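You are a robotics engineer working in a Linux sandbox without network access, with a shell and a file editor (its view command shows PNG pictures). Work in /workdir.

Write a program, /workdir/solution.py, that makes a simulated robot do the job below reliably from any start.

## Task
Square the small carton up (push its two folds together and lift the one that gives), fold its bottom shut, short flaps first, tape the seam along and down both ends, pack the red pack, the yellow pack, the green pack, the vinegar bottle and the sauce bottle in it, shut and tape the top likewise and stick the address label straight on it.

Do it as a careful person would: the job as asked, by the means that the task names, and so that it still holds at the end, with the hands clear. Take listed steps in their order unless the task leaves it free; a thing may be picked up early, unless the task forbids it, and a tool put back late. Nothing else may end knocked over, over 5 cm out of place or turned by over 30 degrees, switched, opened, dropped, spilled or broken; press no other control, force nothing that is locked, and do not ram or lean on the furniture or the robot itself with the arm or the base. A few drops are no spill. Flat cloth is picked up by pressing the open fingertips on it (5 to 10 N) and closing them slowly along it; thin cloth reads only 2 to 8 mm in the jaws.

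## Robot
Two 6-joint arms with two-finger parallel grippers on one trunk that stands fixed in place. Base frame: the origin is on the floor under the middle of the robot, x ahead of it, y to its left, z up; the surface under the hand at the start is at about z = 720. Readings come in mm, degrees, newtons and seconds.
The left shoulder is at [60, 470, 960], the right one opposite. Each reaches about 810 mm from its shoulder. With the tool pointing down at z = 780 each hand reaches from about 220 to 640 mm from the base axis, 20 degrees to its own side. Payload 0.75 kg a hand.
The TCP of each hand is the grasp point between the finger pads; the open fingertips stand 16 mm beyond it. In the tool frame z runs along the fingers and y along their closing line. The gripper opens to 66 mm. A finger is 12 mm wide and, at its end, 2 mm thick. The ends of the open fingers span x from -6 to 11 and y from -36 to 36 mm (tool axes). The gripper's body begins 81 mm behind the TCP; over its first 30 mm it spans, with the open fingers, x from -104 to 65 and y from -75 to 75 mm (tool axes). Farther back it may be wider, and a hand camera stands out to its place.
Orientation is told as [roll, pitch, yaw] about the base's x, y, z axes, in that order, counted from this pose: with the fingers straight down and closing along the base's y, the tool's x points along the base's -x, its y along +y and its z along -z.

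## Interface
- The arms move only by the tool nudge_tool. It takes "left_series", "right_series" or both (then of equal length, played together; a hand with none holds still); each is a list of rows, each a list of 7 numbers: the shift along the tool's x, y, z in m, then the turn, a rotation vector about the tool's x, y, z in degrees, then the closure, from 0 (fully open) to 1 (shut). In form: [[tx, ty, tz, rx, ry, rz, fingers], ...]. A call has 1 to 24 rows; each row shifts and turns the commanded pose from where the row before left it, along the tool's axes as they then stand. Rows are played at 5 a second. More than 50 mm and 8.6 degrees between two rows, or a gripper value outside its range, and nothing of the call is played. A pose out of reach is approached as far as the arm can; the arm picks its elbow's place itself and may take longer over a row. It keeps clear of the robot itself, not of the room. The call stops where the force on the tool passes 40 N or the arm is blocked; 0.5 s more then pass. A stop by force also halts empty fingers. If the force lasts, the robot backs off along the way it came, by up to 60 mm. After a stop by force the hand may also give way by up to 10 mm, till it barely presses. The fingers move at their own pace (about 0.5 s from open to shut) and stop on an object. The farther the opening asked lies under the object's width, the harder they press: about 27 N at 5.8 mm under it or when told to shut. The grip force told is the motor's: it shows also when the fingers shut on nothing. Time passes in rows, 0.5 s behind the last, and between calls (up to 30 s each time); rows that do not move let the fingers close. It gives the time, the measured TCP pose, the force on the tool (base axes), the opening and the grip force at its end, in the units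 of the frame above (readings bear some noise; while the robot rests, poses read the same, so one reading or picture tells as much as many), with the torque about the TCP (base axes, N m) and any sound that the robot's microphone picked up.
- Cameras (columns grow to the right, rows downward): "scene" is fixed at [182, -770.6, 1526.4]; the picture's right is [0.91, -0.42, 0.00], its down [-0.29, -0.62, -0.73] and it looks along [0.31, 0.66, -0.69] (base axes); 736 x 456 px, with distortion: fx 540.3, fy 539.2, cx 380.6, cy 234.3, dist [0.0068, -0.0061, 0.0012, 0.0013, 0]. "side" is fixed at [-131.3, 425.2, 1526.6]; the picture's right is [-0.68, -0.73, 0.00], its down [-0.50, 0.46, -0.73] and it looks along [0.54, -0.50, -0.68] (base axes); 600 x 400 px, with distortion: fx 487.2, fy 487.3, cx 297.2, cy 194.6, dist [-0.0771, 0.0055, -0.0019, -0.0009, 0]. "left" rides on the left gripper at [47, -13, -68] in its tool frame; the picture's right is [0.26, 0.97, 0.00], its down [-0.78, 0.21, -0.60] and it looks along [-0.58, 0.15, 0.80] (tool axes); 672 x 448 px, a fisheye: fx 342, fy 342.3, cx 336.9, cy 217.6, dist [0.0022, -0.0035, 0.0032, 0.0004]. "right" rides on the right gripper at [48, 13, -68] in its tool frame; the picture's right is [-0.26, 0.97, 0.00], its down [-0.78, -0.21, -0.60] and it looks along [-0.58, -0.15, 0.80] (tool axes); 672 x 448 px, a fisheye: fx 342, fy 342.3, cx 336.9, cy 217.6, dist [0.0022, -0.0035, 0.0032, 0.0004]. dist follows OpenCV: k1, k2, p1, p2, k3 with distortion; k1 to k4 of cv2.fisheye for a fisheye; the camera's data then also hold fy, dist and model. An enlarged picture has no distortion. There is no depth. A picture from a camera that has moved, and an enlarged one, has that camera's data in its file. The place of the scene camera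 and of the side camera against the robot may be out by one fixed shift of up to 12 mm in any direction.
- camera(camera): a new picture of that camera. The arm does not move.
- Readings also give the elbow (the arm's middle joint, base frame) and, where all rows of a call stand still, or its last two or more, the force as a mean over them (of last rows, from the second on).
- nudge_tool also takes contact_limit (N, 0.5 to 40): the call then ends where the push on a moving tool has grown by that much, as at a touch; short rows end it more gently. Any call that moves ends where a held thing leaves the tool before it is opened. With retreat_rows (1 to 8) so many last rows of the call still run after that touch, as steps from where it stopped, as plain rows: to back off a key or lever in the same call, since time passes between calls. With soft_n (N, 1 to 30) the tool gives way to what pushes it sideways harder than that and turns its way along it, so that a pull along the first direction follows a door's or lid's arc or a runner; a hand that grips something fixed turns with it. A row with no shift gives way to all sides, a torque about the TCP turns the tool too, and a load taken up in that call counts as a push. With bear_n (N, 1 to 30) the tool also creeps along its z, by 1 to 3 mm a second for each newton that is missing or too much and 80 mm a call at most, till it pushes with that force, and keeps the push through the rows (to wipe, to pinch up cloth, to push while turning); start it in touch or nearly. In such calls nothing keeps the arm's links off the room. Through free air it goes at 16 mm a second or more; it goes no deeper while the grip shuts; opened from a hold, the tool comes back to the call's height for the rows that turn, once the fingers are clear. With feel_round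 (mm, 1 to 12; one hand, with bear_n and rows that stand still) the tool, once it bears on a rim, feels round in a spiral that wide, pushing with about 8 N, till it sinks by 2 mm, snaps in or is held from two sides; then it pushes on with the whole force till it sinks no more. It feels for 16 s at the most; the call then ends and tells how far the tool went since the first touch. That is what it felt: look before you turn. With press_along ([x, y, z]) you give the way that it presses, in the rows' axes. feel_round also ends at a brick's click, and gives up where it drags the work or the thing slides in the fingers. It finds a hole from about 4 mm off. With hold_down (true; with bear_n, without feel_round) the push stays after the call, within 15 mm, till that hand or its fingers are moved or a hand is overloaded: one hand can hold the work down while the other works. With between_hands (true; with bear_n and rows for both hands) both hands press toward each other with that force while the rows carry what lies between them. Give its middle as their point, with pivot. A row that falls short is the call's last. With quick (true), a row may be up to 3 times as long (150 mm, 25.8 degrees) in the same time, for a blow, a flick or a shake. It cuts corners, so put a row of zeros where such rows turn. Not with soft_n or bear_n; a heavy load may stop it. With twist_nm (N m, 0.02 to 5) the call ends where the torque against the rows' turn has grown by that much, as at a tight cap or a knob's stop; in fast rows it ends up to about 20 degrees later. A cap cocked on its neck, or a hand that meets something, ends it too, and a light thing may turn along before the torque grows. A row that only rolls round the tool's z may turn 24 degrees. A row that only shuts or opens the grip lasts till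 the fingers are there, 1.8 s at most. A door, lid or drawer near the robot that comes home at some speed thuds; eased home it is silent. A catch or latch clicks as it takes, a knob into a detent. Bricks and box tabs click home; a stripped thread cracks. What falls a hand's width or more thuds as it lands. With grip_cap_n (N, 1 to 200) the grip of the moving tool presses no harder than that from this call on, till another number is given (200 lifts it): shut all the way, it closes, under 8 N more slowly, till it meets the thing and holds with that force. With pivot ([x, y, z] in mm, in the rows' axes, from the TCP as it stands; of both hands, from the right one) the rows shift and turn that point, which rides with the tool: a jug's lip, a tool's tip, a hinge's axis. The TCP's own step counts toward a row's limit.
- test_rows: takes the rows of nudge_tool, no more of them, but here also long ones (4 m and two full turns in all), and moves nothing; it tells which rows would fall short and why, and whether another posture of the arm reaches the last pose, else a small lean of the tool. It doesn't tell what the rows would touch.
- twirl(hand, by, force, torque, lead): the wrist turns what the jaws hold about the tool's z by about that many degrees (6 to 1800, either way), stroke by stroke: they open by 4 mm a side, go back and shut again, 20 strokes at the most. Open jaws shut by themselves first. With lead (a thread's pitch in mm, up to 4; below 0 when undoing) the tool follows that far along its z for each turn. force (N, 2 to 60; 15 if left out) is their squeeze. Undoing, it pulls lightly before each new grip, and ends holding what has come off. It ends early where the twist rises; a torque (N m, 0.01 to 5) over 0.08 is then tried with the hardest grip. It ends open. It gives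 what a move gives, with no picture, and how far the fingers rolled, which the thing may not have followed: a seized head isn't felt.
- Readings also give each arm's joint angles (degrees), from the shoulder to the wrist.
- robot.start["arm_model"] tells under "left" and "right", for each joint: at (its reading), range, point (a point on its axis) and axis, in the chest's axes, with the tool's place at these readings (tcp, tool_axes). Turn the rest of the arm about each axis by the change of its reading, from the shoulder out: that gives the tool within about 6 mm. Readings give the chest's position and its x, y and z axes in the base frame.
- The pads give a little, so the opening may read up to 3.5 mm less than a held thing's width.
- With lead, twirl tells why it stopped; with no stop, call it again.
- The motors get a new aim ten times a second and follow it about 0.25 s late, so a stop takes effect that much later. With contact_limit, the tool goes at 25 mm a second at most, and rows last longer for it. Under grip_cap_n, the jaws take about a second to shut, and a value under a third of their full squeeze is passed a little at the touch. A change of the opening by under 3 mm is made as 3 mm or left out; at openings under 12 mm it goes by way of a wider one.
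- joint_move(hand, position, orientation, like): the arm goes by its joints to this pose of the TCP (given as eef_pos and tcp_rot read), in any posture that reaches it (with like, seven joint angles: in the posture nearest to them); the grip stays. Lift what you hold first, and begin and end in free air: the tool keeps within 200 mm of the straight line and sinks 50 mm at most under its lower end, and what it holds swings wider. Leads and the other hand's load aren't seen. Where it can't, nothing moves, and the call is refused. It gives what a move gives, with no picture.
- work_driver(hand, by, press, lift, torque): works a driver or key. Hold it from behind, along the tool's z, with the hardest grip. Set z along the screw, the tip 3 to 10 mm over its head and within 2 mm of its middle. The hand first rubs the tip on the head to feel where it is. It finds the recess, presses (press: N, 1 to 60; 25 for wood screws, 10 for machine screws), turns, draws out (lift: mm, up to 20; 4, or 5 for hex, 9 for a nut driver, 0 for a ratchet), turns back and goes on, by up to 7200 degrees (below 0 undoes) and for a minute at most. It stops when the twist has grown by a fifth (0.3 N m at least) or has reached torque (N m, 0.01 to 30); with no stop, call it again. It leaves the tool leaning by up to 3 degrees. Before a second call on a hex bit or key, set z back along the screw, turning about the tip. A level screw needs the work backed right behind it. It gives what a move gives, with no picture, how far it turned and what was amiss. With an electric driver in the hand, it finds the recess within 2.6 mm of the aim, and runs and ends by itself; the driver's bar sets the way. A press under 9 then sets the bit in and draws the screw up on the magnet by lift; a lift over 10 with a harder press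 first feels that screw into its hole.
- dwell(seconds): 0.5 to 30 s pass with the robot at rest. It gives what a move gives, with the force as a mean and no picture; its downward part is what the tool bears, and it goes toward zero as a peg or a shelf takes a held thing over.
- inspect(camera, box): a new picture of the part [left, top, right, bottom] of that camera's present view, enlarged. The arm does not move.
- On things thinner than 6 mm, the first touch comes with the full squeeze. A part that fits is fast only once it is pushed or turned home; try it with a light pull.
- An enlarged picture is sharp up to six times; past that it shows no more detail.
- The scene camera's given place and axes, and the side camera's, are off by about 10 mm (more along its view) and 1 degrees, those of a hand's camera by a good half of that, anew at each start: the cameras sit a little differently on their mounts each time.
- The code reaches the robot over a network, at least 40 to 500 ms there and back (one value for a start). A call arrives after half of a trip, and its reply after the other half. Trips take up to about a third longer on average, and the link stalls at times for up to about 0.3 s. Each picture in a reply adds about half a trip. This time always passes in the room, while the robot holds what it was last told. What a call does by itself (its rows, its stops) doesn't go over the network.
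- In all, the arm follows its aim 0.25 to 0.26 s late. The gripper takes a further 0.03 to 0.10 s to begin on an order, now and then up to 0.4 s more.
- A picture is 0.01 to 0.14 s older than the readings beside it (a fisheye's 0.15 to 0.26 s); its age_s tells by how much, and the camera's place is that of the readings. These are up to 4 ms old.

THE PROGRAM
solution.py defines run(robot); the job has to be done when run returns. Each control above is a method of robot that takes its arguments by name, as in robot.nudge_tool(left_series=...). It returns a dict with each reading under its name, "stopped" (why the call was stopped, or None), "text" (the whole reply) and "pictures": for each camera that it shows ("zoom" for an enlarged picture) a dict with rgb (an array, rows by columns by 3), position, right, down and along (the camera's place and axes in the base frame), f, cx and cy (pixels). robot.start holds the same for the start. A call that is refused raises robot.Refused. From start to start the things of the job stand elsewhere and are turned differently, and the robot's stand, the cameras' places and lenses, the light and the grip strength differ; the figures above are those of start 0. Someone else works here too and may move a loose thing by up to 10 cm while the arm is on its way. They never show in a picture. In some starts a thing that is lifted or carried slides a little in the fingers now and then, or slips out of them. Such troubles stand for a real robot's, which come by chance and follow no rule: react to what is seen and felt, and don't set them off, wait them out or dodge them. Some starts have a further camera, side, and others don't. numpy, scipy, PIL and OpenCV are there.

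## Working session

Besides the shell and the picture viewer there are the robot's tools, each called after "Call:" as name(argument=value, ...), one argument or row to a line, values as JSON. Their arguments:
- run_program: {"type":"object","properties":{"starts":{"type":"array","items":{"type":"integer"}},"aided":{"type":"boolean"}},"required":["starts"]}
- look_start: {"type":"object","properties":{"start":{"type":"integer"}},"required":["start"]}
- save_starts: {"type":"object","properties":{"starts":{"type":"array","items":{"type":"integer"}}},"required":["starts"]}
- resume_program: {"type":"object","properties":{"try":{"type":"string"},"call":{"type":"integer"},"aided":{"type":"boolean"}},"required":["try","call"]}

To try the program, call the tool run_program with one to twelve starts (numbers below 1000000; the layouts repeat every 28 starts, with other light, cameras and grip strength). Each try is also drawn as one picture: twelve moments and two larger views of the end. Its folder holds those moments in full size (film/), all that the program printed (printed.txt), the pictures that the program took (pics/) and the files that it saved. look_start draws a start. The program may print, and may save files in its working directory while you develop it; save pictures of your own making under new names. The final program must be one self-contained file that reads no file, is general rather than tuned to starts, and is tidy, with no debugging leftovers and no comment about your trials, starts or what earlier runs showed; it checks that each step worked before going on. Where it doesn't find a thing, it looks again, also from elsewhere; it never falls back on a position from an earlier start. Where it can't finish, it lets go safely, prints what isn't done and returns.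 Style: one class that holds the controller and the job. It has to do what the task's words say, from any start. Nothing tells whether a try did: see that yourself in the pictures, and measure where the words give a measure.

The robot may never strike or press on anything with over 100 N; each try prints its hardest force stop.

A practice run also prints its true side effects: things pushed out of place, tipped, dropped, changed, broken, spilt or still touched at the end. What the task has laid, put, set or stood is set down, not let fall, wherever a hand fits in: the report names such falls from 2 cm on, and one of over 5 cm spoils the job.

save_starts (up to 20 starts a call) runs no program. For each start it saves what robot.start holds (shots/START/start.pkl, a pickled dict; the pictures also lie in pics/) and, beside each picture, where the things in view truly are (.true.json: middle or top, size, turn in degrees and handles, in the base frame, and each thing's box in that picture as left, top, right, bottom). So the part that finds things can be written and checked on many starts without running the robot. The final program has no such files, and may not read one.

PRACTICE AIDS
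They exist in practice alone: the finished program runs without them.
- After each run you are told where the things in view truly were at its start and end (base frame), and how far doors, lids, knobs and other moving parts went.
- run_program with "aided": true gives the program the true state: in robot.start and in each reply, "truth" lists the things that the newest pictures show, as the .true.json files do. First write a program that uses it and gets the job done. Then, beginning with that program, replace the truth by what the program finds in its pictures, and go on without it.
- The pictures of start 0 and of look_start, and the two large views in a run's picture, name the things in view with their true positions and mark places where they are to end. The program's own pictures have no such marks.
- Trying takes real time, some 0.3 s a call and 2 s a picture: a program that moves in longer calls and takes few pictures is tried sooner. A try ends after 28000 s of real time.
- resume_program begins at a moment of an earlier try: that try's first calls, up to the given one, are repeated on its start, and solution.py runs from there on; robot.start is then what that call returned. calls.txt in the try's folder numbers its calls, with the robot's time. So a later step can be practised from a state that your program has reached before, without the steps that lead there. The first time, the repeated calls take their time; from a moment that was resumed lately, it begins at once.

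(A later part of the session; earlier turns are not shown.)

```bash
cd /workdir; cat src/d_shapes.py dv.py build.py; cat tools/sol tools/mockall.sh tools/mocksum.py tools/sub.py
```

```text
def block_points(x, y, z, spacing):
    grids = [np.linspace(a, b, max(2, round((b - a) / spacing) + 1)) for a, b in (x, y, z)]
    points = np.array(list(itertools.product(*grids)))
    return points[np.any((points == points.min(0)) | (points == points.max(0)), axis=1)]


GRIPPER_BODY = np.concatenate([block_points((-22, 22), (-77, 77), (-102, -75), 24),
                               block_points((-104, -58), (-23, 23), (-140, -97), 24),
                               block_points((42, 65), (-26, 26), (-98, -66), 26),
                               block_points((-33, 33), (-33, 33), (-225, -110), 33)])
GUN_POINTS = np.concatenate([block_points((-153, -22), (-29, -5), (14, 44), 30),
                             block_points((110, 153), (-62, -15), (0, 58), 30),
                             [(40 + 55 * cos(a), 7.5 + 55 * sin(a), z) for a in range(0, 360, 30) for z in (0, 56)]])


def finger_points(opening, first=0):
    """Points on the fingers' edges (tool frame), from `first` mm behind their ends."""
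    back = np.array([d for d in (0, 8, 18, 30, 45, 60, 75, 90) if d >= first], float)
    wide, thick = np.minimum(0.21 * back, 15), np.minimum(1.5 + 0.43 * back, 32)
    return np.concatenate([np.column_stack([x, side * (opening / 2 + y + 0 * back), 16 - back])
                           for x in (-3 - wide, 9 + wide) for y in (0, thick) for side in (1, -1)])


def hand_points(opening, first=0):
    return np.concatenate([finger_points(opening, first), GRIPPER_BODY])


def block(T, size, middle=(0, 0, 0)):
    """An obstacle: a block of the given size about a point of a frame."""
    return inv(T @ pose(middle)), np.array(size, float) / 2


def outside(points, T, half):
    d = np.abs(points @ T[:3, :3].T + T[:3, 3]) - half
    return length(np.maximum(d, 0)) + np.minimum(d.max(-1), 0)


def distance(points, blocks, most=60.0):
    """Least distance of points (..., n, 3) from the blocks, if under `most`; below zero inside."""
    least, middle = np.full(points.shape[:-2], most), points.mean(-2)
    radius = length(points - middle[..., None, :]).max(-1)
    for each in blocks:
        close = outside(middle, *each) - radius < least
        least[close] = np.minimum(least[close], outside(points[close], *each).min(-1))
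    return least


def joint_room(q):
    """Degrees left to the nearest joint limit, stretched elbow or straight wrist, for each path (..., n, 6)."""
    room = np.minimum(q - [*LOW[:2], 16, *LOW[3:]], HIGH - q).min(axis=(-1, -2))
    room = np.minimum(room, np.abs(q[..., 4]).min(-1) - 8)
    if q.shape[-2] > 1:
        room = np.minimum(room, 100 - np.abs(np.diff(q, axis=-2)).max(axis=(-1, -2)))
    return np.nan_to_num(room, nan=-99)


TABLE_TOP = block(pose((600, 0, TABLE - 50)), (1000, 2000, 100))
ROBOT_STAND = block(pose((0, 0, 635)), (350, 1200, 400))
HAND_BALLS = np.array([[0, 0, -190, 40], [0, 0, -140, 38], [0, 0, -90, 30], [0, 52, -88, 30], [0, -52, -88, 30],
                       [-80, 0, -118, 36], [52, 0, -82, 28], [0, 36, -45, 26], [0, -36, -45, 26], [3, 0, 0, 22]])


def arm_balls(hand, q):
    """Middles and radii of balls that cover an arm."""
    points, _, T = chain(hand, q)
    k = np.linspace(0, 1, 6)[:-1, None]
    links = [points[..., [i], :] * (1 - k) + points[..., [i + 1], :] * k for i in (1, 2)]
    return np.concatenate(links + [place(T, HAND_BALLS[:, :3])], axis=-2), np.r_[[50] * 6, [42] * 4, HAND_BALLS[:, 3]]


def apart(left, right):
    """Distance between the arms at given joint angles."""
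    (a, radii), (b, _) = arm_balls('left', np.nan_to_num(left)), arm_balls('right', np.nan_to_num(right))
    return (length(a[..., :, None, :] - b[..., None, :, :]) - radii - radii[:, None]).min(axis=(-1, -2))


def ease(hand, poses, points, blocks, bend=1):
    """How well paths of tool poses (..., n, 4, 4) fit: the lesser of clearance and twice the joints' room."""
    poses = np.asarray(poses)
    score = np.array(2.0 * joint_room(inverse(hand, poses, bend)))
    good = score > 0
    score[good] = np.minimum(score[good], distance(place(poses[good], points), blocks).min(-1))
    return score


def touching(point, R, tip):
    """Tool pose with orientation R that puts `tip` (tool frame) at a point."""
    return pose(np.asarray(point, float) - np.einsum('...ij,...j->...i', R, np.asarray(tip, float)), R)


def spaced(poses, n=3):
    """Poses with n - 1 more between each two."""
    return np.concatenate([poses[:1]] + [between(a, b, n) for a, b in zip(poses, poses[1:])])
"""Dev harness around job.Packer (not part of the final program)."""
import sys,pickle,os,time,traceback
import numpy as np
np.set_printoptions(precision=1,suppress=True,linewidth=170)
import job
from job import *
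def tolog(): sys.stdout=open('log.txt','w',buffering=1)
class Spy:
    """wraps the robot: counts calls, keeps truths"""
    def __init__(s,robot,n=0):
        s.r=robot; s.start=robot.start; s.Refused=robot.Refused; s.T={}; s.n=n; s.note(robot.start)
    def note(s,r):
        s.last=r
        for t in r.get('truth',[]): s.T[t['name']]=t
    def __getattr__(s,k):
        f=getattr(s.r,k)
        def g(**a):
            r=f(**a); s.n+=1; s.note(r)
            if r.get('stopped'): print('   STOP',s.n,r['stopped'][:140])
            for key in r:
                if 'approached' in key: print('   SHORT',s.n,key,r[key])
            return r
        return g
def lv(t,z=TABLE): return level(t['centre'][0],t['centre'][1],z,t['yaw'])
def room(G):
    E=level(G[0,3]-213,G[1,3],TABLE,6.7); C=E@pose((392,235,0))
    return {'far side':E@pose((0,-G[1,3],0)),'card':C,'card top':C}
def world(T):
    W={'flat carton':lv(T['small carton'])@pose((75,0,0))}
    for n in PACKS+BOTTLES: W[n]=lv(T[n],726)
    W['tray']=lv(T['yellow pack'])@pose((40,0,0)); W['label']=lv(T['address label'],795); W['feeder']=lv(T['address label'])@pose((0,28,0))
    W['gun']=lv(T['red tape gun']) if 'red tape gun' in T else level(W['feeder'][0,3]+20,W['feeder'][1,3]-160,TABLE,12)
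    return {**W,**room(W['gun'])}
def world_of(k,T):
    import glob
    F=[f for f in sorted(glob.glob('/workdir/runs/1*_start*/s1.pkl')+glob.glob('/workdir/runs/093_start*/s1.pkl')) if int(f.split('start')[1].split('/')[0])%28==k]
    if F: return pickle.load(open(F[-1],'rb'))['things']
    W=world(T); x=pickle.load(open('/workdir/rooms_raw.pkl','rb'))[k]['far side'][0,3]+5; y=W['gun'][1,3]
    if k==16: x=300
    W['gun']=level(x+215-.115*y,y,TABLE,12); W['far side']=level(x,0,TABLE,6.5); W['card']=W['card top']=level(x+400-.115*(y+245),y+245,TABLE,6); return W
MOCK=bool(os.environ.get('MOCK'))
TRUE={'flat carton':'small carton','box':'small carton','gun':'red tape gun','label':'address label'}
class Dev(Packer):
    def __init__(s,robot,state=None):
        s.V=[]; s.sounds=[]; s.heard=''; s.sunk=0.; s.first=0; s.quiet=False
        Packer.__init__(s,Spy(robot))
        if state:
            d=pickle.load(open(state,'rb')); s.robot.T={**d.pop('_T'),**s.robot.T}; s.robot.n=d.pop('_n'); s.__dict__.update(d)
            if MOCK: s.robot.r.aim=dict(s.aim)
    def save(s,name):
        d={k:v for k,v in s.__dict__.items() if k not in('robot','V') and not callable(v)}; d['reply']={k:v for k,v in s.reply.items() if k not in('pictures','truth')}
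        pickle.dump(dict(d,_T=s.robot.T,_n=s.robot.n),open(name+'.pkl','wb')); pickle.dump(s.V,open('views.pkl','wb'))
    def take(s,r):
        Packer.take(s,r); s.sounds+=[line for line in r['text'].split('\n') if line.startswith('heard')]
    def carton(s):
        T={t['name']:t for t in s.robot.last.get('truth',[])}; sh=lambda n:''.join(w[0] for w in n.split()[2:])
        c=T.get('small carton'); return ' '.join(f"{sh(n)}:{t['now']:.0f}" for n,t in sorted(T.items()) if 'now' in t and 'carton' in n and abs(t['now'])>.5 and sh(n)!='bw')+(f" c{[int(x) for x in c['centre']]} {c['yaw']:.0f} {c['tilt']}" if c else '')
    def note(s,tag,hands=HANDS,frame=None):
        if MOCK: return
        F=frame if frame is not None else s.things.get('box',s.things.get('flat carton',np.eye(4))); R=F[:3,:3].T
        print('     ',s.robot.n,tag,*[f"{h[0]} e{R@(s.tool(h)-s.wanted(h))[:3,3]} F{(R@s.reply[h+'_force']).round().astype(int)}" for h in hands],'|',s.carton(),*s.sounds); s.sounds=[]
    def gunnote(s,tag,box,grip):
        if MOCK: return
        t=s.tool('right'); R=box[:3,:3].T
        print('     ',s.robot.n,*(tag if isinstance(tag,tuple) else [tag]),"roller",place(inv(box)@t@inv(grip),ROLLER),'F',(R@s.reply['right_force']).round().astype(int),'w',s.reply['right_width'],'|',s.carton()[-22:],*s.sounds); s.sounds=[]
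    def view_of(s,hand,pic):
        v=Packer.view_of(s,hand,pic); v['n']=s.robot.n
        if not MOCK: s.V.append(dict({k:x for k,x in v.items() if k not in('rgb','image')},things=dict(s.things),flaps=s.flaps.copy(),shear=s.shear,taken=dict(s.taken),shapes=dict(s.shapes),truth={t['name']:t for t in s.robot.last.get('truth',[])},step=s.first))
        return v
    def survey(s):
        if MOCK:
            s.swing({h:np.array(q,float) for h,q in zip(HANDS,SURVEY[-1])}); s.things=world_of(s.robot.r.k,s.robot.T)
            s.seat={h:pose([47,-13*SIDE[h],-68],axes([-.58,.15*SIDE[h],.8],x=np.array([.26*SIDE[h],.97,0]))) for h in HANDS}; return
        s.side='side' in s.robot.start['pictures']; Packer.survey(s); print('zero',*[s.zero[h] for h in HANDS])
    def calibrate(s,V):
        n=Packer.calibrate(s,V); s.V[-len(V):]=[dict(o,**{k:v[k] for k in('pose','tool','joints')}) for o,v in zip(s.V[-len(V):],V)]; print('agreeing',n); return n
    def fit(s,name,views,guess,slack,spread=None):
        if MOCK: return guess,np.zeros(9),1.
        r=Packer.fit(s,name,views,guess,slack,spread); s.lastviews=[v['n'] for v in views]; return r
    def find(s,name,*a):
        return True if MOCK else Packer.find(s,name,*a)
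    def roll_tape(s,box,way,until=None):
        r=Packer.roll_tape(s,box,way,until); return 'rip' if MOCK else r
    def is_taped(s): return True if MOCK else Packer.is_taped(s)
    def tapenote(s,facing,box,way):
        if facing and way[0][0]==way[1][0]:
            m=np.fmax.reduce(likeness(seen_at(facing,place(box,[(way[0][0],0,z) for z in range(66,-10,-4)])),'tape')); print('   tail',[v['n'] for v in facing],''.join('?' if np.isnan(x) else str(min(9,int(x*10))) for x in m))
    def adopt(s,name,T,ch,sup):
        if MOCK: return True
        old=s.things.get(name); ok=Packer.adopt(s,name,T,ch,sup); t=s.robot.T.get(TRUE.get(name,name)); out=f"   {'saw' if ok else 'MISS'} {name} {s.lastviews[-3:]} {sup:.2f} at {T[:3,3].round().astype(int)} {yaw_of(T):.0f}"
        if old is not None: out+=f" moved {(T-old)[:3,3]} {wrap(yaw_of(T)-yaw_of(old),180):.1f}"
        if t:
            c=place(T,{'box':(0,75,0),'flat carton':(-75,0,2)}.get(name,s.shapes[name][1])); out+=f" err {c-t['centre']} {0 if name in BOTTLES else wrap(yaw_of(T)-t['yaw'],180):.1f}"
        if name=='box': out+=f" sh {s.shear:.0f} {s.flaps.ravel().round().astype(int)} | {s.carton().split(' c[')[0]}"
        print(out,*s.sounds); s.sounds=[]; return ok
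    def seize(s,hand,name,grip,points,widths): Packer.seize(s,hand,name,grip,points,(0,99) if MOCK else widths)
    def inhand(s,hand):
        if not MOCK and s.taken[hand][0]!='gun': s.photos(hand); print('   inhand',s.robot.n,s.reply[hand+'_width'])
    def packed_check(s,name):
        if MOCK: return
        v=s.photos('right'); T,_,sup=s.fit(name,v,s.things[name],0,(5,5,3,0,6,4)); t=s.robot.T.get(name)
        print('   packed',name,s.robot.n,'%.2f'%sup,(inv(s.things[name])@T)[:3,3],'true',place(inv(s.frame('box')),t['centre']),t['tilt'])
    def see(s,tag,at):
        if not MOCK and tag in('hover','out','free'): s.photos('right')
        s.lab(tag,at,HANDS)
    def lab(p,tag,F,hands=('right',)):
        if MOCK: return
        if tag=='off': p.photos('right')
        t={t['name']:t for t in p.robot.last.get('truth',[])}.get('address label')
        print('     ',p.robot.n,tag,*([place(inv(F),t['centre']),'yaw',round(wrap(t['yaw']-yaw_of(F))),'tilt',t['tilt'],t['foot_top_z']] if t else []),*[f"{h[0]} e{F[:3,:3].T@(p.tool(h)-p.wanted(h))[:3,3]} w{p.reply[h+'_width']}" for h in hands],*p.sounds); p.sounds=[]
    def open_sleeve(s,st,h):
        if MOCK:
            F=s.things['flat carton']; o=s.tool; s.tool=s.wanted
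            try: return Packer.open_sleeve(s,st,h)
            finally: del s.tool
        return Packer.open_sleeve(s,st,h)
    def go(s,last=99,tries=4):
        S=s.steps()
        while s.first<min(last,len(S)):
            title,step,needs=S[s.first]; print(f'== {s.first} {title} call {s.robot.n} t {s.reply["t"]:.0f} cpu {time.process_time():.0f}'); s.save(f's{s.first}'); left=[tries]
            def counted():
                left[0]-=1
                try: step()
                except Trouble as e:
                    print('   at call',s.robot.n,'in',' < '.join(f.name for f in traceback.extract_tb(e.__traceback__)[:0:-1]))
                    if left[0]<=0: print('GIVEN UP',title,e); raise SystemExit
                    raise
            try: ok=s.attempt(title,counted,needs)
            except SystemExit: ok=False
            if not ok: print('FAILED',title); s.save('sx'); return
            s.first+=1
        print(f'== end call {s.robot.n} t {s.reply["t"]:.0f} cpu {time.process_time():.0f}'); s.save(f's{s.first}')
def guard(f):
    def run(robot):
        if not MOCK: tolog()
        try: f(robot)
        except Exception: traceback.print_exc(file=sys.stdout)
    return run
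def fixedpix(pic,P):
    d=np.array(P,float)-pic['position']; z=d@pic['along']; return np.array([pic['cx']+pic['f']*(d@pic['right'])/z,pic['cy']+pic['f']*(d@pic['down'])/z]),z
def zoomat(p,cam,P,r):
    if MOCK: return
    pic=p.__dict__.setdefault('cams',{}).get(cam)
    if pic is None: pic=p.cams[cam]=p.robot.camera(camera=cam)['pictures'][cam]
    (x,y),z=fixedpix(pic,P); k=r*pic['f']/z; H,W=pic['rgb'].shape[:2]
    p.robot.inspect(camera=cam,box=[int(max(0,x-k*1.3)),int(max(0,y-k)),int(min(W,x+k*1.3)),int(min(H,y+k))])
"""Concatenates src/ into job.py (the self-contained program)."""
import glob
mod=''.join(open(f).read() for f in sorted(glob.glob('/workdir/src/[a-l]_*.py')))
order=['control','plan','sight','find','hold','square','carry','flaps','tape','pack','label','job']
import os
meth='\n'.join(open(f'/workdir/src/m_{n}.py').read() for n in order if os.path.exists(f'/workdir/src/m_{n}.py'))
open('/workdir/job.py','w').write(mod+'\n\nclass Packer:\n    """The controller and the job."""\n\n'+meth+'\n\ndef run(robot):\n    Packer(robot).work()\n')
#!/bin/bash
# usage: tools/sol < body   (dev solution with header)
cd /workdir; python3 build.py; (echo "import sys; sys.path.insert(0,'/workdir')"; echo "from dv import *"; cat) > solution.py; python3 -m py_compile solution.py job.py dv.py
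#!/bin/bash
cd /workdir; mkdir -p /tmp/ml; export OMP_NUM_THREADS=1 OPENBLAS_NUM_THREADS=1
echo $@ | tr ' ' '\n' | xargs -P2 -I{} sh -c 'python3 mock.py {} > /tmp/ml/{}.txt 2>&1'
import sys,re
for k in sys.argv[1:]:
    L=open(f'/tmp/ml/{k}.txt').read().split('\n'); o=[]
    for l in L:
        if l.startswith('station ['): o.append('S'+re.sub(r'[\s.]+',' ',l[8:]))
        if l.startswith('carry'): m=re.match(r'carry \[.*?\] (\S+) (\S+)',l); o.append(f'c{m[1]}:{m[2]}')
        if l.startswith('plan'): o.append('P'+l.split()[1])
        if 'relay' in l and 'at call' not in l: o.append(l.split('relay')[1].split()[0][0]+l.split('relay')[1].split()[1])
        if l.startswith(('GIVEN','Trace','Trouble','While')) or 'Error' in l or 'at call' in l: o.append(l[:110].replace('GIVEN UP ','').strip()) if 'at call' not in l else 0
        if l.startswith('== end'): o.append('OK '+l.split()[-1])
    print(k,*o)
def sub(f,a,b,n=1):
    f='/workdir/'+f; s=open(f).read(); assert s.count(a)>=1,(f,a); open(f,'w').write(s.replace(a,b) if n==0 else s.replace(a,b,n))
def cut(f,a,b,new=''):
    f='/workdir/'+f; s=open(f).read(); i=s.index(a); j=s.index(b,i) if b else len(s); open(f,'w').write(s[:i]+new+s[j:])
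```

```bash
cd /workdir/runs; for r in 100_start7 102_start1 102_start11 102_start21 102_start25 102_start16; do echo "# $r"; grep -E '^ +[0-9]+ (shut|off|hover|free|done) ' $r/log.txt | cut -c1-170; done; echo; grep -h 'packed' 102_start{1,11,21,25,16,17}/log.txt | cut -c1-110 | awk '{print $2,$5,$6,$7,$8,$9}' | tr '\n' ';' | cut -c1-1500; echo; python3 - <<'E'
import re,glob,numpy as np
for f in sorted(glob.glob('10[02]_start*/log.txt')):
    rows=[]
    for l in open(f):
        m=re.match(r'\s+\d+ \[([^\]]*)\] (\S+) roller \[([^\]]*)\]',l)
        if m: rows.append((np.array(m[1].split(),float),'rip' in l,'snap' in l,np.array(m[3].split(),float)))
    out=[];on=False
    for (a,_,_,_),(b,rip,snap,at) in zip(rows,rows[1:]):
        if b[0]==124 and b[1]==56: on=True; s=0;worst=0;W=[];sn=0
        if on:
            s=0 if rip else s+np.hypot(*(b-a)[:2]); worst=max(worst,s); W.append(at[1]); sn+=snap
            if b[0]==-124 and b[1]==6: on=False; out.append(f'{worst:.0f}/{sn} w{min(W):.0f}..{max(W):.0f}')
    print(f[:11],out)
E
```

```text
# 100_start7
      872 shut [ 6.  -0.2  9.2] yaw -1 tilt 4 [795.0, 814.0] r e[ 1.4 -0.1  1.2] w0.0
      878 off [  6.1 -46.3  83.2] yaw 0 tilt 39 [846.0, 912.0] r e[ 2.  -0.9 -1.1] w0.0
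      889 hover [-3.9 10.1 43.8] yaw 0 tilt 53 [865.0, 952.0] l e[-0.7  1.7 -6.1] w65.6 r e[-0.7 -0.3 -0.3] w0.0
      911 free [-3.1 -9.1 -4.2] yaw -1 tilt 0 [860.0, 860.0] l e[ 0.4 -0.4  0.1] w65.6 r e[ 2.3 -0.7  0.7] w12.2
      942 done [-4.5 -9.  -4.2] yaw -1 tilt 0 [860.0, 860.0] l e[-0.3  2.3 -0.3] w65.6 r e[-0.8 -0.7 -2.9] w50.2
# 102_start1
      971 shut [ 2.3 -7.   8.3] yaw -1 tilt 1 [795.0, 812.0] r e[ 4.  -2.7 -0.5] w0.0
      977 off [ -1.8 -50.8  84.3] yaw -1 tilt 38 [847.0, 913.0] r e[ 0.6 -1.5  0.2] w0.0
      988 hover [-1.5 14.8 42.9] yaw 0 tilt 53 [864.0, 952.0] l e[-2.8 -2.1 -0.6] w65.9 r e[-0.3 -1.  -0.1] w0.0
      1008 free [-1.4 -4.4 -5.1] yaw 1 tilt 0 [860.0, 860.0] l e[-2.1  0.2 -1.1] w65.9 r e[-0.3 -0.2  2.7] w12.0
      1041 done [-2.8 -4.3 -5.1] yaw 1 tilt 0 [860.0, 860.0] l e[-2.4  2.6 -1. ] w65.9 r e[-0.8  0.8 -1.4] w49.9
# 102_start11
      938 shut [ 3.5 -7.6  7.1] yaw 0 tilt 4 [795.0, 814.0] r e[ 0.1 -1.3  1.5] w0.0
      944 off [  2.1 -53.7  82.1] yaw 0 tilt 39 [847.0, 913.0] r e[-1.1 -2.5  1.3] w0.0
      952 hover [-4.9 14.4 41.3] yaw -1 tilt 53 [863.0, 950.0] l e[-1.3 -1.3 -0.8] w66.0 r e[ 0.4 -0.2  0.1] w0.0
      974 free [-6.  -4.  -4.7] yaw -1 tilt 0 [860.0, 860.0] l e[-1.  -0.1  1.3] w66.0 r e[ 0.1 -0.8  1.9] w12.2
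      1007 done [-7.4 -3.9 -4.7] yaw -1 tilt 0 [860.0, 860.0] l e[-1.4  2.5  1.7] w66.0 r e[-1.9 -0.2 -3.4] w50.1
# 102_start21
      942 shut [-6.   5.2  6.4] yaw 0 tilt 5 [795.0, 815.0] r e[-0.3 -1.4  0.1] w0.4
      948 off [ -6.  -39.8  83.4] yaw 0 tilt 39 [849.0, 915.0] r e[-0.2 -1.  -0. ] w0.4
      962 hover [ 5.4 15.7 41.5] yaw 1 tilt 53 [863.0, 951.0] l e[-2.2 -2.5 -1.4] w65.9 r e[ 0.5 -1.1 -0.3] w0.4
      980 free [ 5.1 -2.  -5.5] yaw 1 tilt 0 [860.0, 861.0] l e[-2.2  0.8  0.5] w65.9 r e[ 1.4 -0.1  1.1] w12.2
      1011 done [ 4.5 -1.2 -5.5] yaw 1 tilt 0 [860.0, 860.0] l e[-2.6  2.7  0.1] w65.9 r e[-0.6 -0.3 -1.5] w50.3
# 102_start25
      1185 shut [3.2 3.1 7.2] yaw 0 tilt 6 [795.0, 816.0] r e[2.8 0.6 0.3] w0.0
      1191 off [ -0.1 -44.2  84.2] yaw 0 tilt 39 [849.0, 915.0] r e[ 0.4 -0.8  0.2] w0.0
      1203 hover [-2.5 12.6 44.7] yaw 0 tilt 53 [865.0, 952.0] l e[-1.8  2.3 -4.8] w66.0 r e[ 0.  -0.1 -0.2] w0.0
      1223 free [-4.3 -3.5 -4.3] yaw 0 tilt 2 [860.0, 861.0] l e[-2.1  3.4  0.1] w66.0 r e[-1.4 -0.3  0.1] w12.1
      1256 done [-4.3 -3.5 -4.3] yaw 0 tilt 0 [860.0, 860.0] l e[-2.3  5.2  0.1] w66.0 r e[ 0.4  0.2 -3.2] w50.2
# 102_start16
      953 shut [-2.8  2.7 -3.2] yaw 0 tilt 0 [794.0, 796.0] r e[ 0.6 -0.8 -2.7] w0.0
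      959 off [-2.8  2.7 -3.2] yaw 0 tilt 0 [794.0, 796.0] r e[-1.2 -0.2 -2.3] w0.0
      971 hover [ -48.  -242.8  -69.5] yaw -140 tilt 0 [794.0, 796.0] l e[-2.  -1.9 -0.8] w65.8 r e[-0.6  0.4 -1.4] w0.0
      989 free [ -48.  -242.8  -69.5] yaw -140 tilt 0 [794.0, 796.0] l e[-0.2 -1.   0.5] w65.8 r e[-1.4 -1.8 -2.2] w11.9
      1021 done [ -48.  -242.8  -69.5] yaw -140 tilt 0 [794.0, 796.0] l e[-0.5  0.7  0.9] w65.8 r e[-0.5 -0.2 -2.3] w50.0

red 0.38 [ -0.9 -18.1 -0.3];yellow 0.29 [-0.7 1.2 0.1] true;green 0.33 [-0.2 15.7 0.2] true;vinegar 0.11 [-0.2 0.2 0.1] true;sauce 0.01 [ 0. 0.1 -0.;red 0.27 [ -0.1 -11.8 -0.3];yellow 0.21 [-0.5 0. 0.1] true;green 0.22 [ 0. 12.5 0.2];vinegar 0.00 [0. 0. 0.] true;sauce 0.00 [0. 0. 0.] true;red 0.45 [ -0.2 -14.6 -0.7];yellow 0.32 [ 0.4 -1.3 -0.2];green 0.21 [-0.2 13.2 0.3] true;vinegar 0.00 [-0. 0. 0.] true;sauce 0.00 [ 0. -0. 0.];red 0.31 [-0. -8.6 -0.5] true;yellow 0.27 [ 0. -0.6 -0.1];green 0.18 [-0.4 10.7 0.2] true;vinegar 0.00 [0. 0. 0.] true;sauce 0.00 [ 0. -0. 0.];red 0.28 [ 0.9 -11.1 -0.4];yellow 0.25 [-0.7 0. 0.1] true;green 0.19 [ 0.8 13.1 -0.;vinegar 0.00 [-0. 0. 0.] true;sauce 0.00 [0. 0. 0.] true;

100_start0/ []
100_start12 []
100_start2/ []
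100_start5/ ['50/0 w-4..1']
100_start7/ ['50/0 w-4..1', '50/0 w-4..2']
100_start8/ []
102_start1/ ['50/0 w-4..2', '50/0 w-4..3']
102_start11 ['50/0 w-4..0', '50/0 w-4..0']
102_start16 ['50/0 w-4..2', '50/0 w-4..1']
102_start17 ['207/1 w-5..2', '272/1 w-14..8']
102_start2/ ['50/0 w-4..2']
102_start21 ['50/0 w-3..2', '50/1 w-2..2', '50/0 w-2..3']
102_start22 []
102_start23 []
102_start25 ['50/0 w-3..3', '38/0 w-4..3', '50/0 w-4..3']
102_start6/ ['50/0 w-4..2']
102_start8/ ['50/0 w-3..3']
102_start9/ []
```

```bash
cd /workdir/runs; grep -E 'roller|grip |taped|tail' 102_start17/log.txt | head -34 | cut -c7-170; echo; grep -E 'roller|grip |taped|tail' 102_start25/log.txt | sed -n '33,70p' | cut -c7-150
```

```text
235 [152 100  82   0   0] 0 roller [154.7   0.7 100.1] F [ 3  8 -1] w 21.8 | 329, -152, 864] -42 90
p 0.24 [-5.2 -0.3 10.2] [ 0.  -3.  -0.1]
238 [150  12  82   0   0] 0 roller [152.1   1.4  15.3] F [ 1  4 -3] w 21.8 | 329, -152, 864] -42 90
239 [134  12  82   0   0] 0 roller [135.6   1.9  12.4] F [ 1  7 -3] w 21.8 | 329, -152, 864] -42 90
240 [124  12  82  -6   0] -2 roller [117.9   1.2  12.3] F [ 9  7 -2] w 22.2 | 329, -152, 864] -42 90 heard: rip
241 [124  56  82  -8   0] 0 roller [111.    0.5  53. ] F [ 8  1 -8] w 22.6 | 329, -152, 864] -42 90 heard: rip
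242 [124  72  82  -3   0] 0 roller [111.6   2.   70.8] F [ 1 -4 -7] w 22.6 | 329, -152, 864] -42 90
243 [122  88  82   0   0] 0 roller [123.2  -0.1  91.6] F [-1 -5 -7] w 21.8 | 329, -152, 864] -42 90
244 [104  89  82   0   0] 0 roller [104.9  -0.3  88.7] F [ 1  7 -1] w 21.8 | 329, -152, 864] -42 90
245 [103  83  82   0  -6] -2 roller [105.1  -0.5  85.9] F [1 5 3] w 21.8 | 329, -152, 864] -42 90 heard: rip
246 [100  83  82   0  -9] -3 roller [104.3  -1.1  85.8] F [1 1 0] w 21.8 | 329, -152, 864] -42 90
247 [70 83 81  0 -9] -3 roller [76.  -1.8 85.9] F [2 5 4] w 21.8 | 329, -152, 864] -42 90 heard: rip
248 [40 83 78  0 -9] -3 roller [39.7 -3.5 85.8] F [0 1 0] w 21.8 | 329, -152, 864] -42 90 heard: rip
255 [38 83 78  0 -9] -4 roller [38.7 -4.6 86. ] F [ 1 -2 -1] w 21.8 | 329, -152, 864] -42 90
256 [ 5 83 67  0 -9] -4 roller [ 4.1 -0.8 85.2] F [ 2 -5  0] w 21.8 | 329, -152, 864] -42 90 heard: rip
257 [-30  83  56   0  -8] -5 roller [-32.4   0.3  84.1] F [ 3 -6  0] w 21.8 | 329, -152, 864] -42 90
258 [-62  83  47   0  -8] -5 roller [-66.2   0.5  82.5] F [ 4 -5  0] w 21.8 | 329, -152, 864] -42 90
259 [-98  83  37   0  -8] -5 roller [-102.3    1.6   80.2] F [ 6 -5  0] w 21.8 | 329, -152, 864] -42 90
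260 [-116   83   32    0   -1] -5 roller [-117.9    0.9   83.6] F [ 7 -7 -7] w 21.8 | 329, -152, 864] -42 90 heard: snap
261 [-131   70   30    0    0] 0 roller [-130.     1.9   73.6] F [ 8 -7 -6] w 21.8 | 329, -152, 864] -42 90
262 [-128   58   30    1    0] 0 roller [-130.7    1.5   57.4] F [-11   7  -4] w 21.8 | 329, -152, 864] -42 90
263 [-124   55   30    7    0] 0 roller [-120.9   -0.6   60.9] F [-15   7  -3] w 22.6 | 329, -152, 864] -42 90
264 [-124   52   30    8    0] 1 roller [-119.2    0.1   60.2] F [-15   7  -2] w 22.6 | 329, -152, 864] -42 90
265 [-124    6   30    8    0] 2 roller [-118.8   -0.1   22. ] F [-10   1  -1] w 22.6 | 329, -152, 864] -42 90
266 [-124    8   38    7    0] 3 roller [-116.9   -1.4   14.7] F [-14   7  -4] w 22.6 | 329, -152, 864] -42 90
267 [-124   10   46    7    0] 2 roller [-116.    -1.6   17.7] F [-15   7  -4] w 22.6 | 330, -152, 864] -42 90
268 [-124   12   52    8    0] 2 roller [-114.3    0.3   25.9] F [-15   7  -1] w 23.0 | 330, -152, 864] -42 90
269 [-125   12   58    9    0] 1 roller [-113.5    1.3   30.2] F [-15   6   2] w 23.4 | 330, -152, 864] -42 90
270 [-142   14   52    0    0] 0 roller [-141.9    1.1   18.7] F [ 4 -6 -6] w 22.2 | 330, -152, 864] -42 90
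271 [-146   70   54    0    0] 0 roller [-143.1    1.7   71.3] F [ 1 -1 -7] w 21.8 | 330, -152, 864] -42 90
272 [-136  116   62    0    0] 0 roller [-130.8    1.6  114.5] F [-1  2 -6] w 21.8 | 330, -152, 864] -42 90
l [295] 0000000000000000000
l [296] 067777777777777????
[0.6 0.  1. ]

999 [152 100  82   0   0] 0 roller [153.1  -3.1  91.2] F [ 2  8 -2] w 21.8 | [466, -13, 790] -41 90
p 0.30 [ 0.3  0.  -8.5] [-0.1  2.8 -0. ]
1002 [150  12  82   0   0] 0 roller [148.7  -2.7  11.9] F [ 0  0 -2] w 21.8 | [466, -13, 790] -41 90
1003 [134  12  82   0   0] 0 roller [132.9  -4.    5.2] F [ 2  7 -4] w 21.8 | [466, -13, 790] -41 90
1004 [124  12  82  -6   0] 4 roller [108.5  -0.7   4.6] F [ 7  6 -4] w 22.9 | [466, -13, 790] -41 90 heard: rip
1005 [124  56  82  -8   0] 5 roller [106.   -1.2  46.7] F [ 8  3 -7] w 23.3 | [466, -13, 790] -41 90 heard: rip
1006 [124  72  82  -3   0] 5 roller [107.1  -0.6  63.8] F [ 2  2 -7] w 23.1 | [466, -13, 790] -41 90 heard: rip
1007 [122  88  82   0   0] 0 roller [121.1   0.3  84.3] F [-1 -2 -6] w 21.8 | [466, -13, 790] -41 90
1008 [104  89  82   0   0] 0 roller [105.3   1.1  82.9] F [ 1  6 -4] w 21.8 | [466, -13, 790] -41 90
1009 [103  83  82   0  -6] 0 roller [105.   -0.8  82.4] F [1 5 3] w 21.8 | [466, -13, 790] -41 90 heard: rip
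1010 [100  83  82   0  -9] 0 roller [104.4  -1.2  82.6] F [2 3 4] w 21.8 | [466, -13, 790] -41 90
1011 [70 83 81  0 -9] 0 roller [76.1 -3.8 82.4] F [2 3 6] w 21.8 | [466, -13, 790] -41 90 heard: rip
1012 [40 83 78  0 -9] 0 roller [43.3 -2.  82.1] F [2 4 4] w 21.8 | [466, -13, 790] -41 90 heard: rip
1019 [38 83 78  0 -9] 0 roller [41.8 -4.  82.2] F [1 3 4] w 21.8 | [466, -13, 790] -41 90
1020 [ 5 83 67  0 -9] 0 roller [ 5.9  1.9 81.4] F [ 2 -4  4] w 21.8 | [466, -13, 790] -41 90 heard: rip
1021 [-30  83  56   0  -8] 0 roller [-35.1   3.   79.5] F [ 2 -3  2] w 21.8 | [466, -13, 790] -41 90 heard: rip
1022 [-62  83  47   0  -8] 0 roller [-66.7   1.6  77.1] F [ 4 -4  2] w 22.0 | [466, -13, 790] -41 90 heard: rip
1023 [-98  83  37   0  -8] 2 roller [-103.5   -0.6   72.2] F [ 6 -5  2] w 22.2 | [466, -13, 790] -41 90 heard: rip
1024 [-116   83   32    0   -1] 2 roller [-119.4   -1.5   79.2] F [ 8 -6 -4] w 21.8 | [466, -13, 790] -41 90
1025 [-131   70   30    0    0] 0 roller [-134.6    1.2   74.8] F [ 0  1 -3] w 21.8 | [466, -13, 790] -41 90
1026 [-128   58   30    1    0] 0 roller [-129.7   -1.    52.7] F [-11   9  -5] w 21.8 | [466, -13, 790] -41 90 heard: rip
1027 [-124   55   30    7    0] 2 roller [-118.5   -3.8   54.7] F [-16  10  -4] w 23.1 | [466, -13, 790] -41 90 heard: rip
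1028 [-124   52   30    8    0] 3 roller [-117.9   -3.    54.5] F [-9  0 -6] w 23.1 | [466, -13, 790] -41 90
1029 [-124    6   30    8    0] 3 roller [-117.8   -3.8   16.4] F [-8  0 -2] w 23.1 | [466, -13, 790] -41 90 heard: rip
1030 [-124    8   38    7    0] 4 roller [-114.8   -3.5    9.7] F [-13   7  -5] w 23.3 | [466, -13, 790] -41 90 heard: snap, rip
1031 [-142   14   52    0    0] 0 roller [-137.4    0.9    7.7] F [-6  7 -5] w 23.1 | [466, -13, 790] -41 90
1032 [-146   70   54    0    0] 0 roller [-145.9   -0.7   65.5] F [-2  3 -6] w 23.1 | [466, -13, 790] -41 90
1033 [-136  116   62    0    0] 0 roller [-131.1    1.4  111.6] F [-3  2 -5] w 23.1 | [466, -13, 790] -41 90 heard: snap
1105 [152 100  82   0   0] 0 roller [150.7  -1.9  94.2] F [ 3  8 -2] w 21.8 | [466, -14, 790] -41 90
p 0.29 [ 0.7 -0.3 -8.1] [ 0.1  2.8 -0. ]
1108 [150  12  82   0   0] 0 roller [152.7  -3.3  12.7] F [ 0  0 -3] w 21.8 | [466, -14, 790] -41 90
1109 [134  12  82   0   0] 0 roller [135.1  -3.8   6.2] F [ 1  6 -4] w 21.8 | [466, -14, 790] -41 90
1110 [124  12  82  -6   0] 4 roller [109.1  -0.5   6.1] F [ 6  5 -6] w 23.1 | [466, -14, 790] -41 90 heard: rip
1111 [124  56  82  -8   0] 4 roller [107.   -0.2  47.6] F [ 7  3 -7] w 23.3 | [466, -14, 790] -41 90 heard: rip
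1112 [124  72  82  -3   0] 4 roller [106.8   3.2  68.7] F [ 2  0 -6] w 23.1 | [466, -14, 790] -41 90 heard: rip
1113 [122  88  82   0   0] 0 roller [120.9   0.5  84.9] F [ 0 -2 -8] w 21.8 | [466, -14, 790] -41 90
1114 [104  89  82   0   0] 0 roller [104.5  -2.1  82.5] F [ 1  7 -3] w 21.8 | [466, -14, 790] -41 90
1115 [103  83  82   0  -6] 1 roller [104.6  -1.2  82. ] F [1 5 4] w 21.8 | [466, -14, 790] -41 90 heard: rip
```

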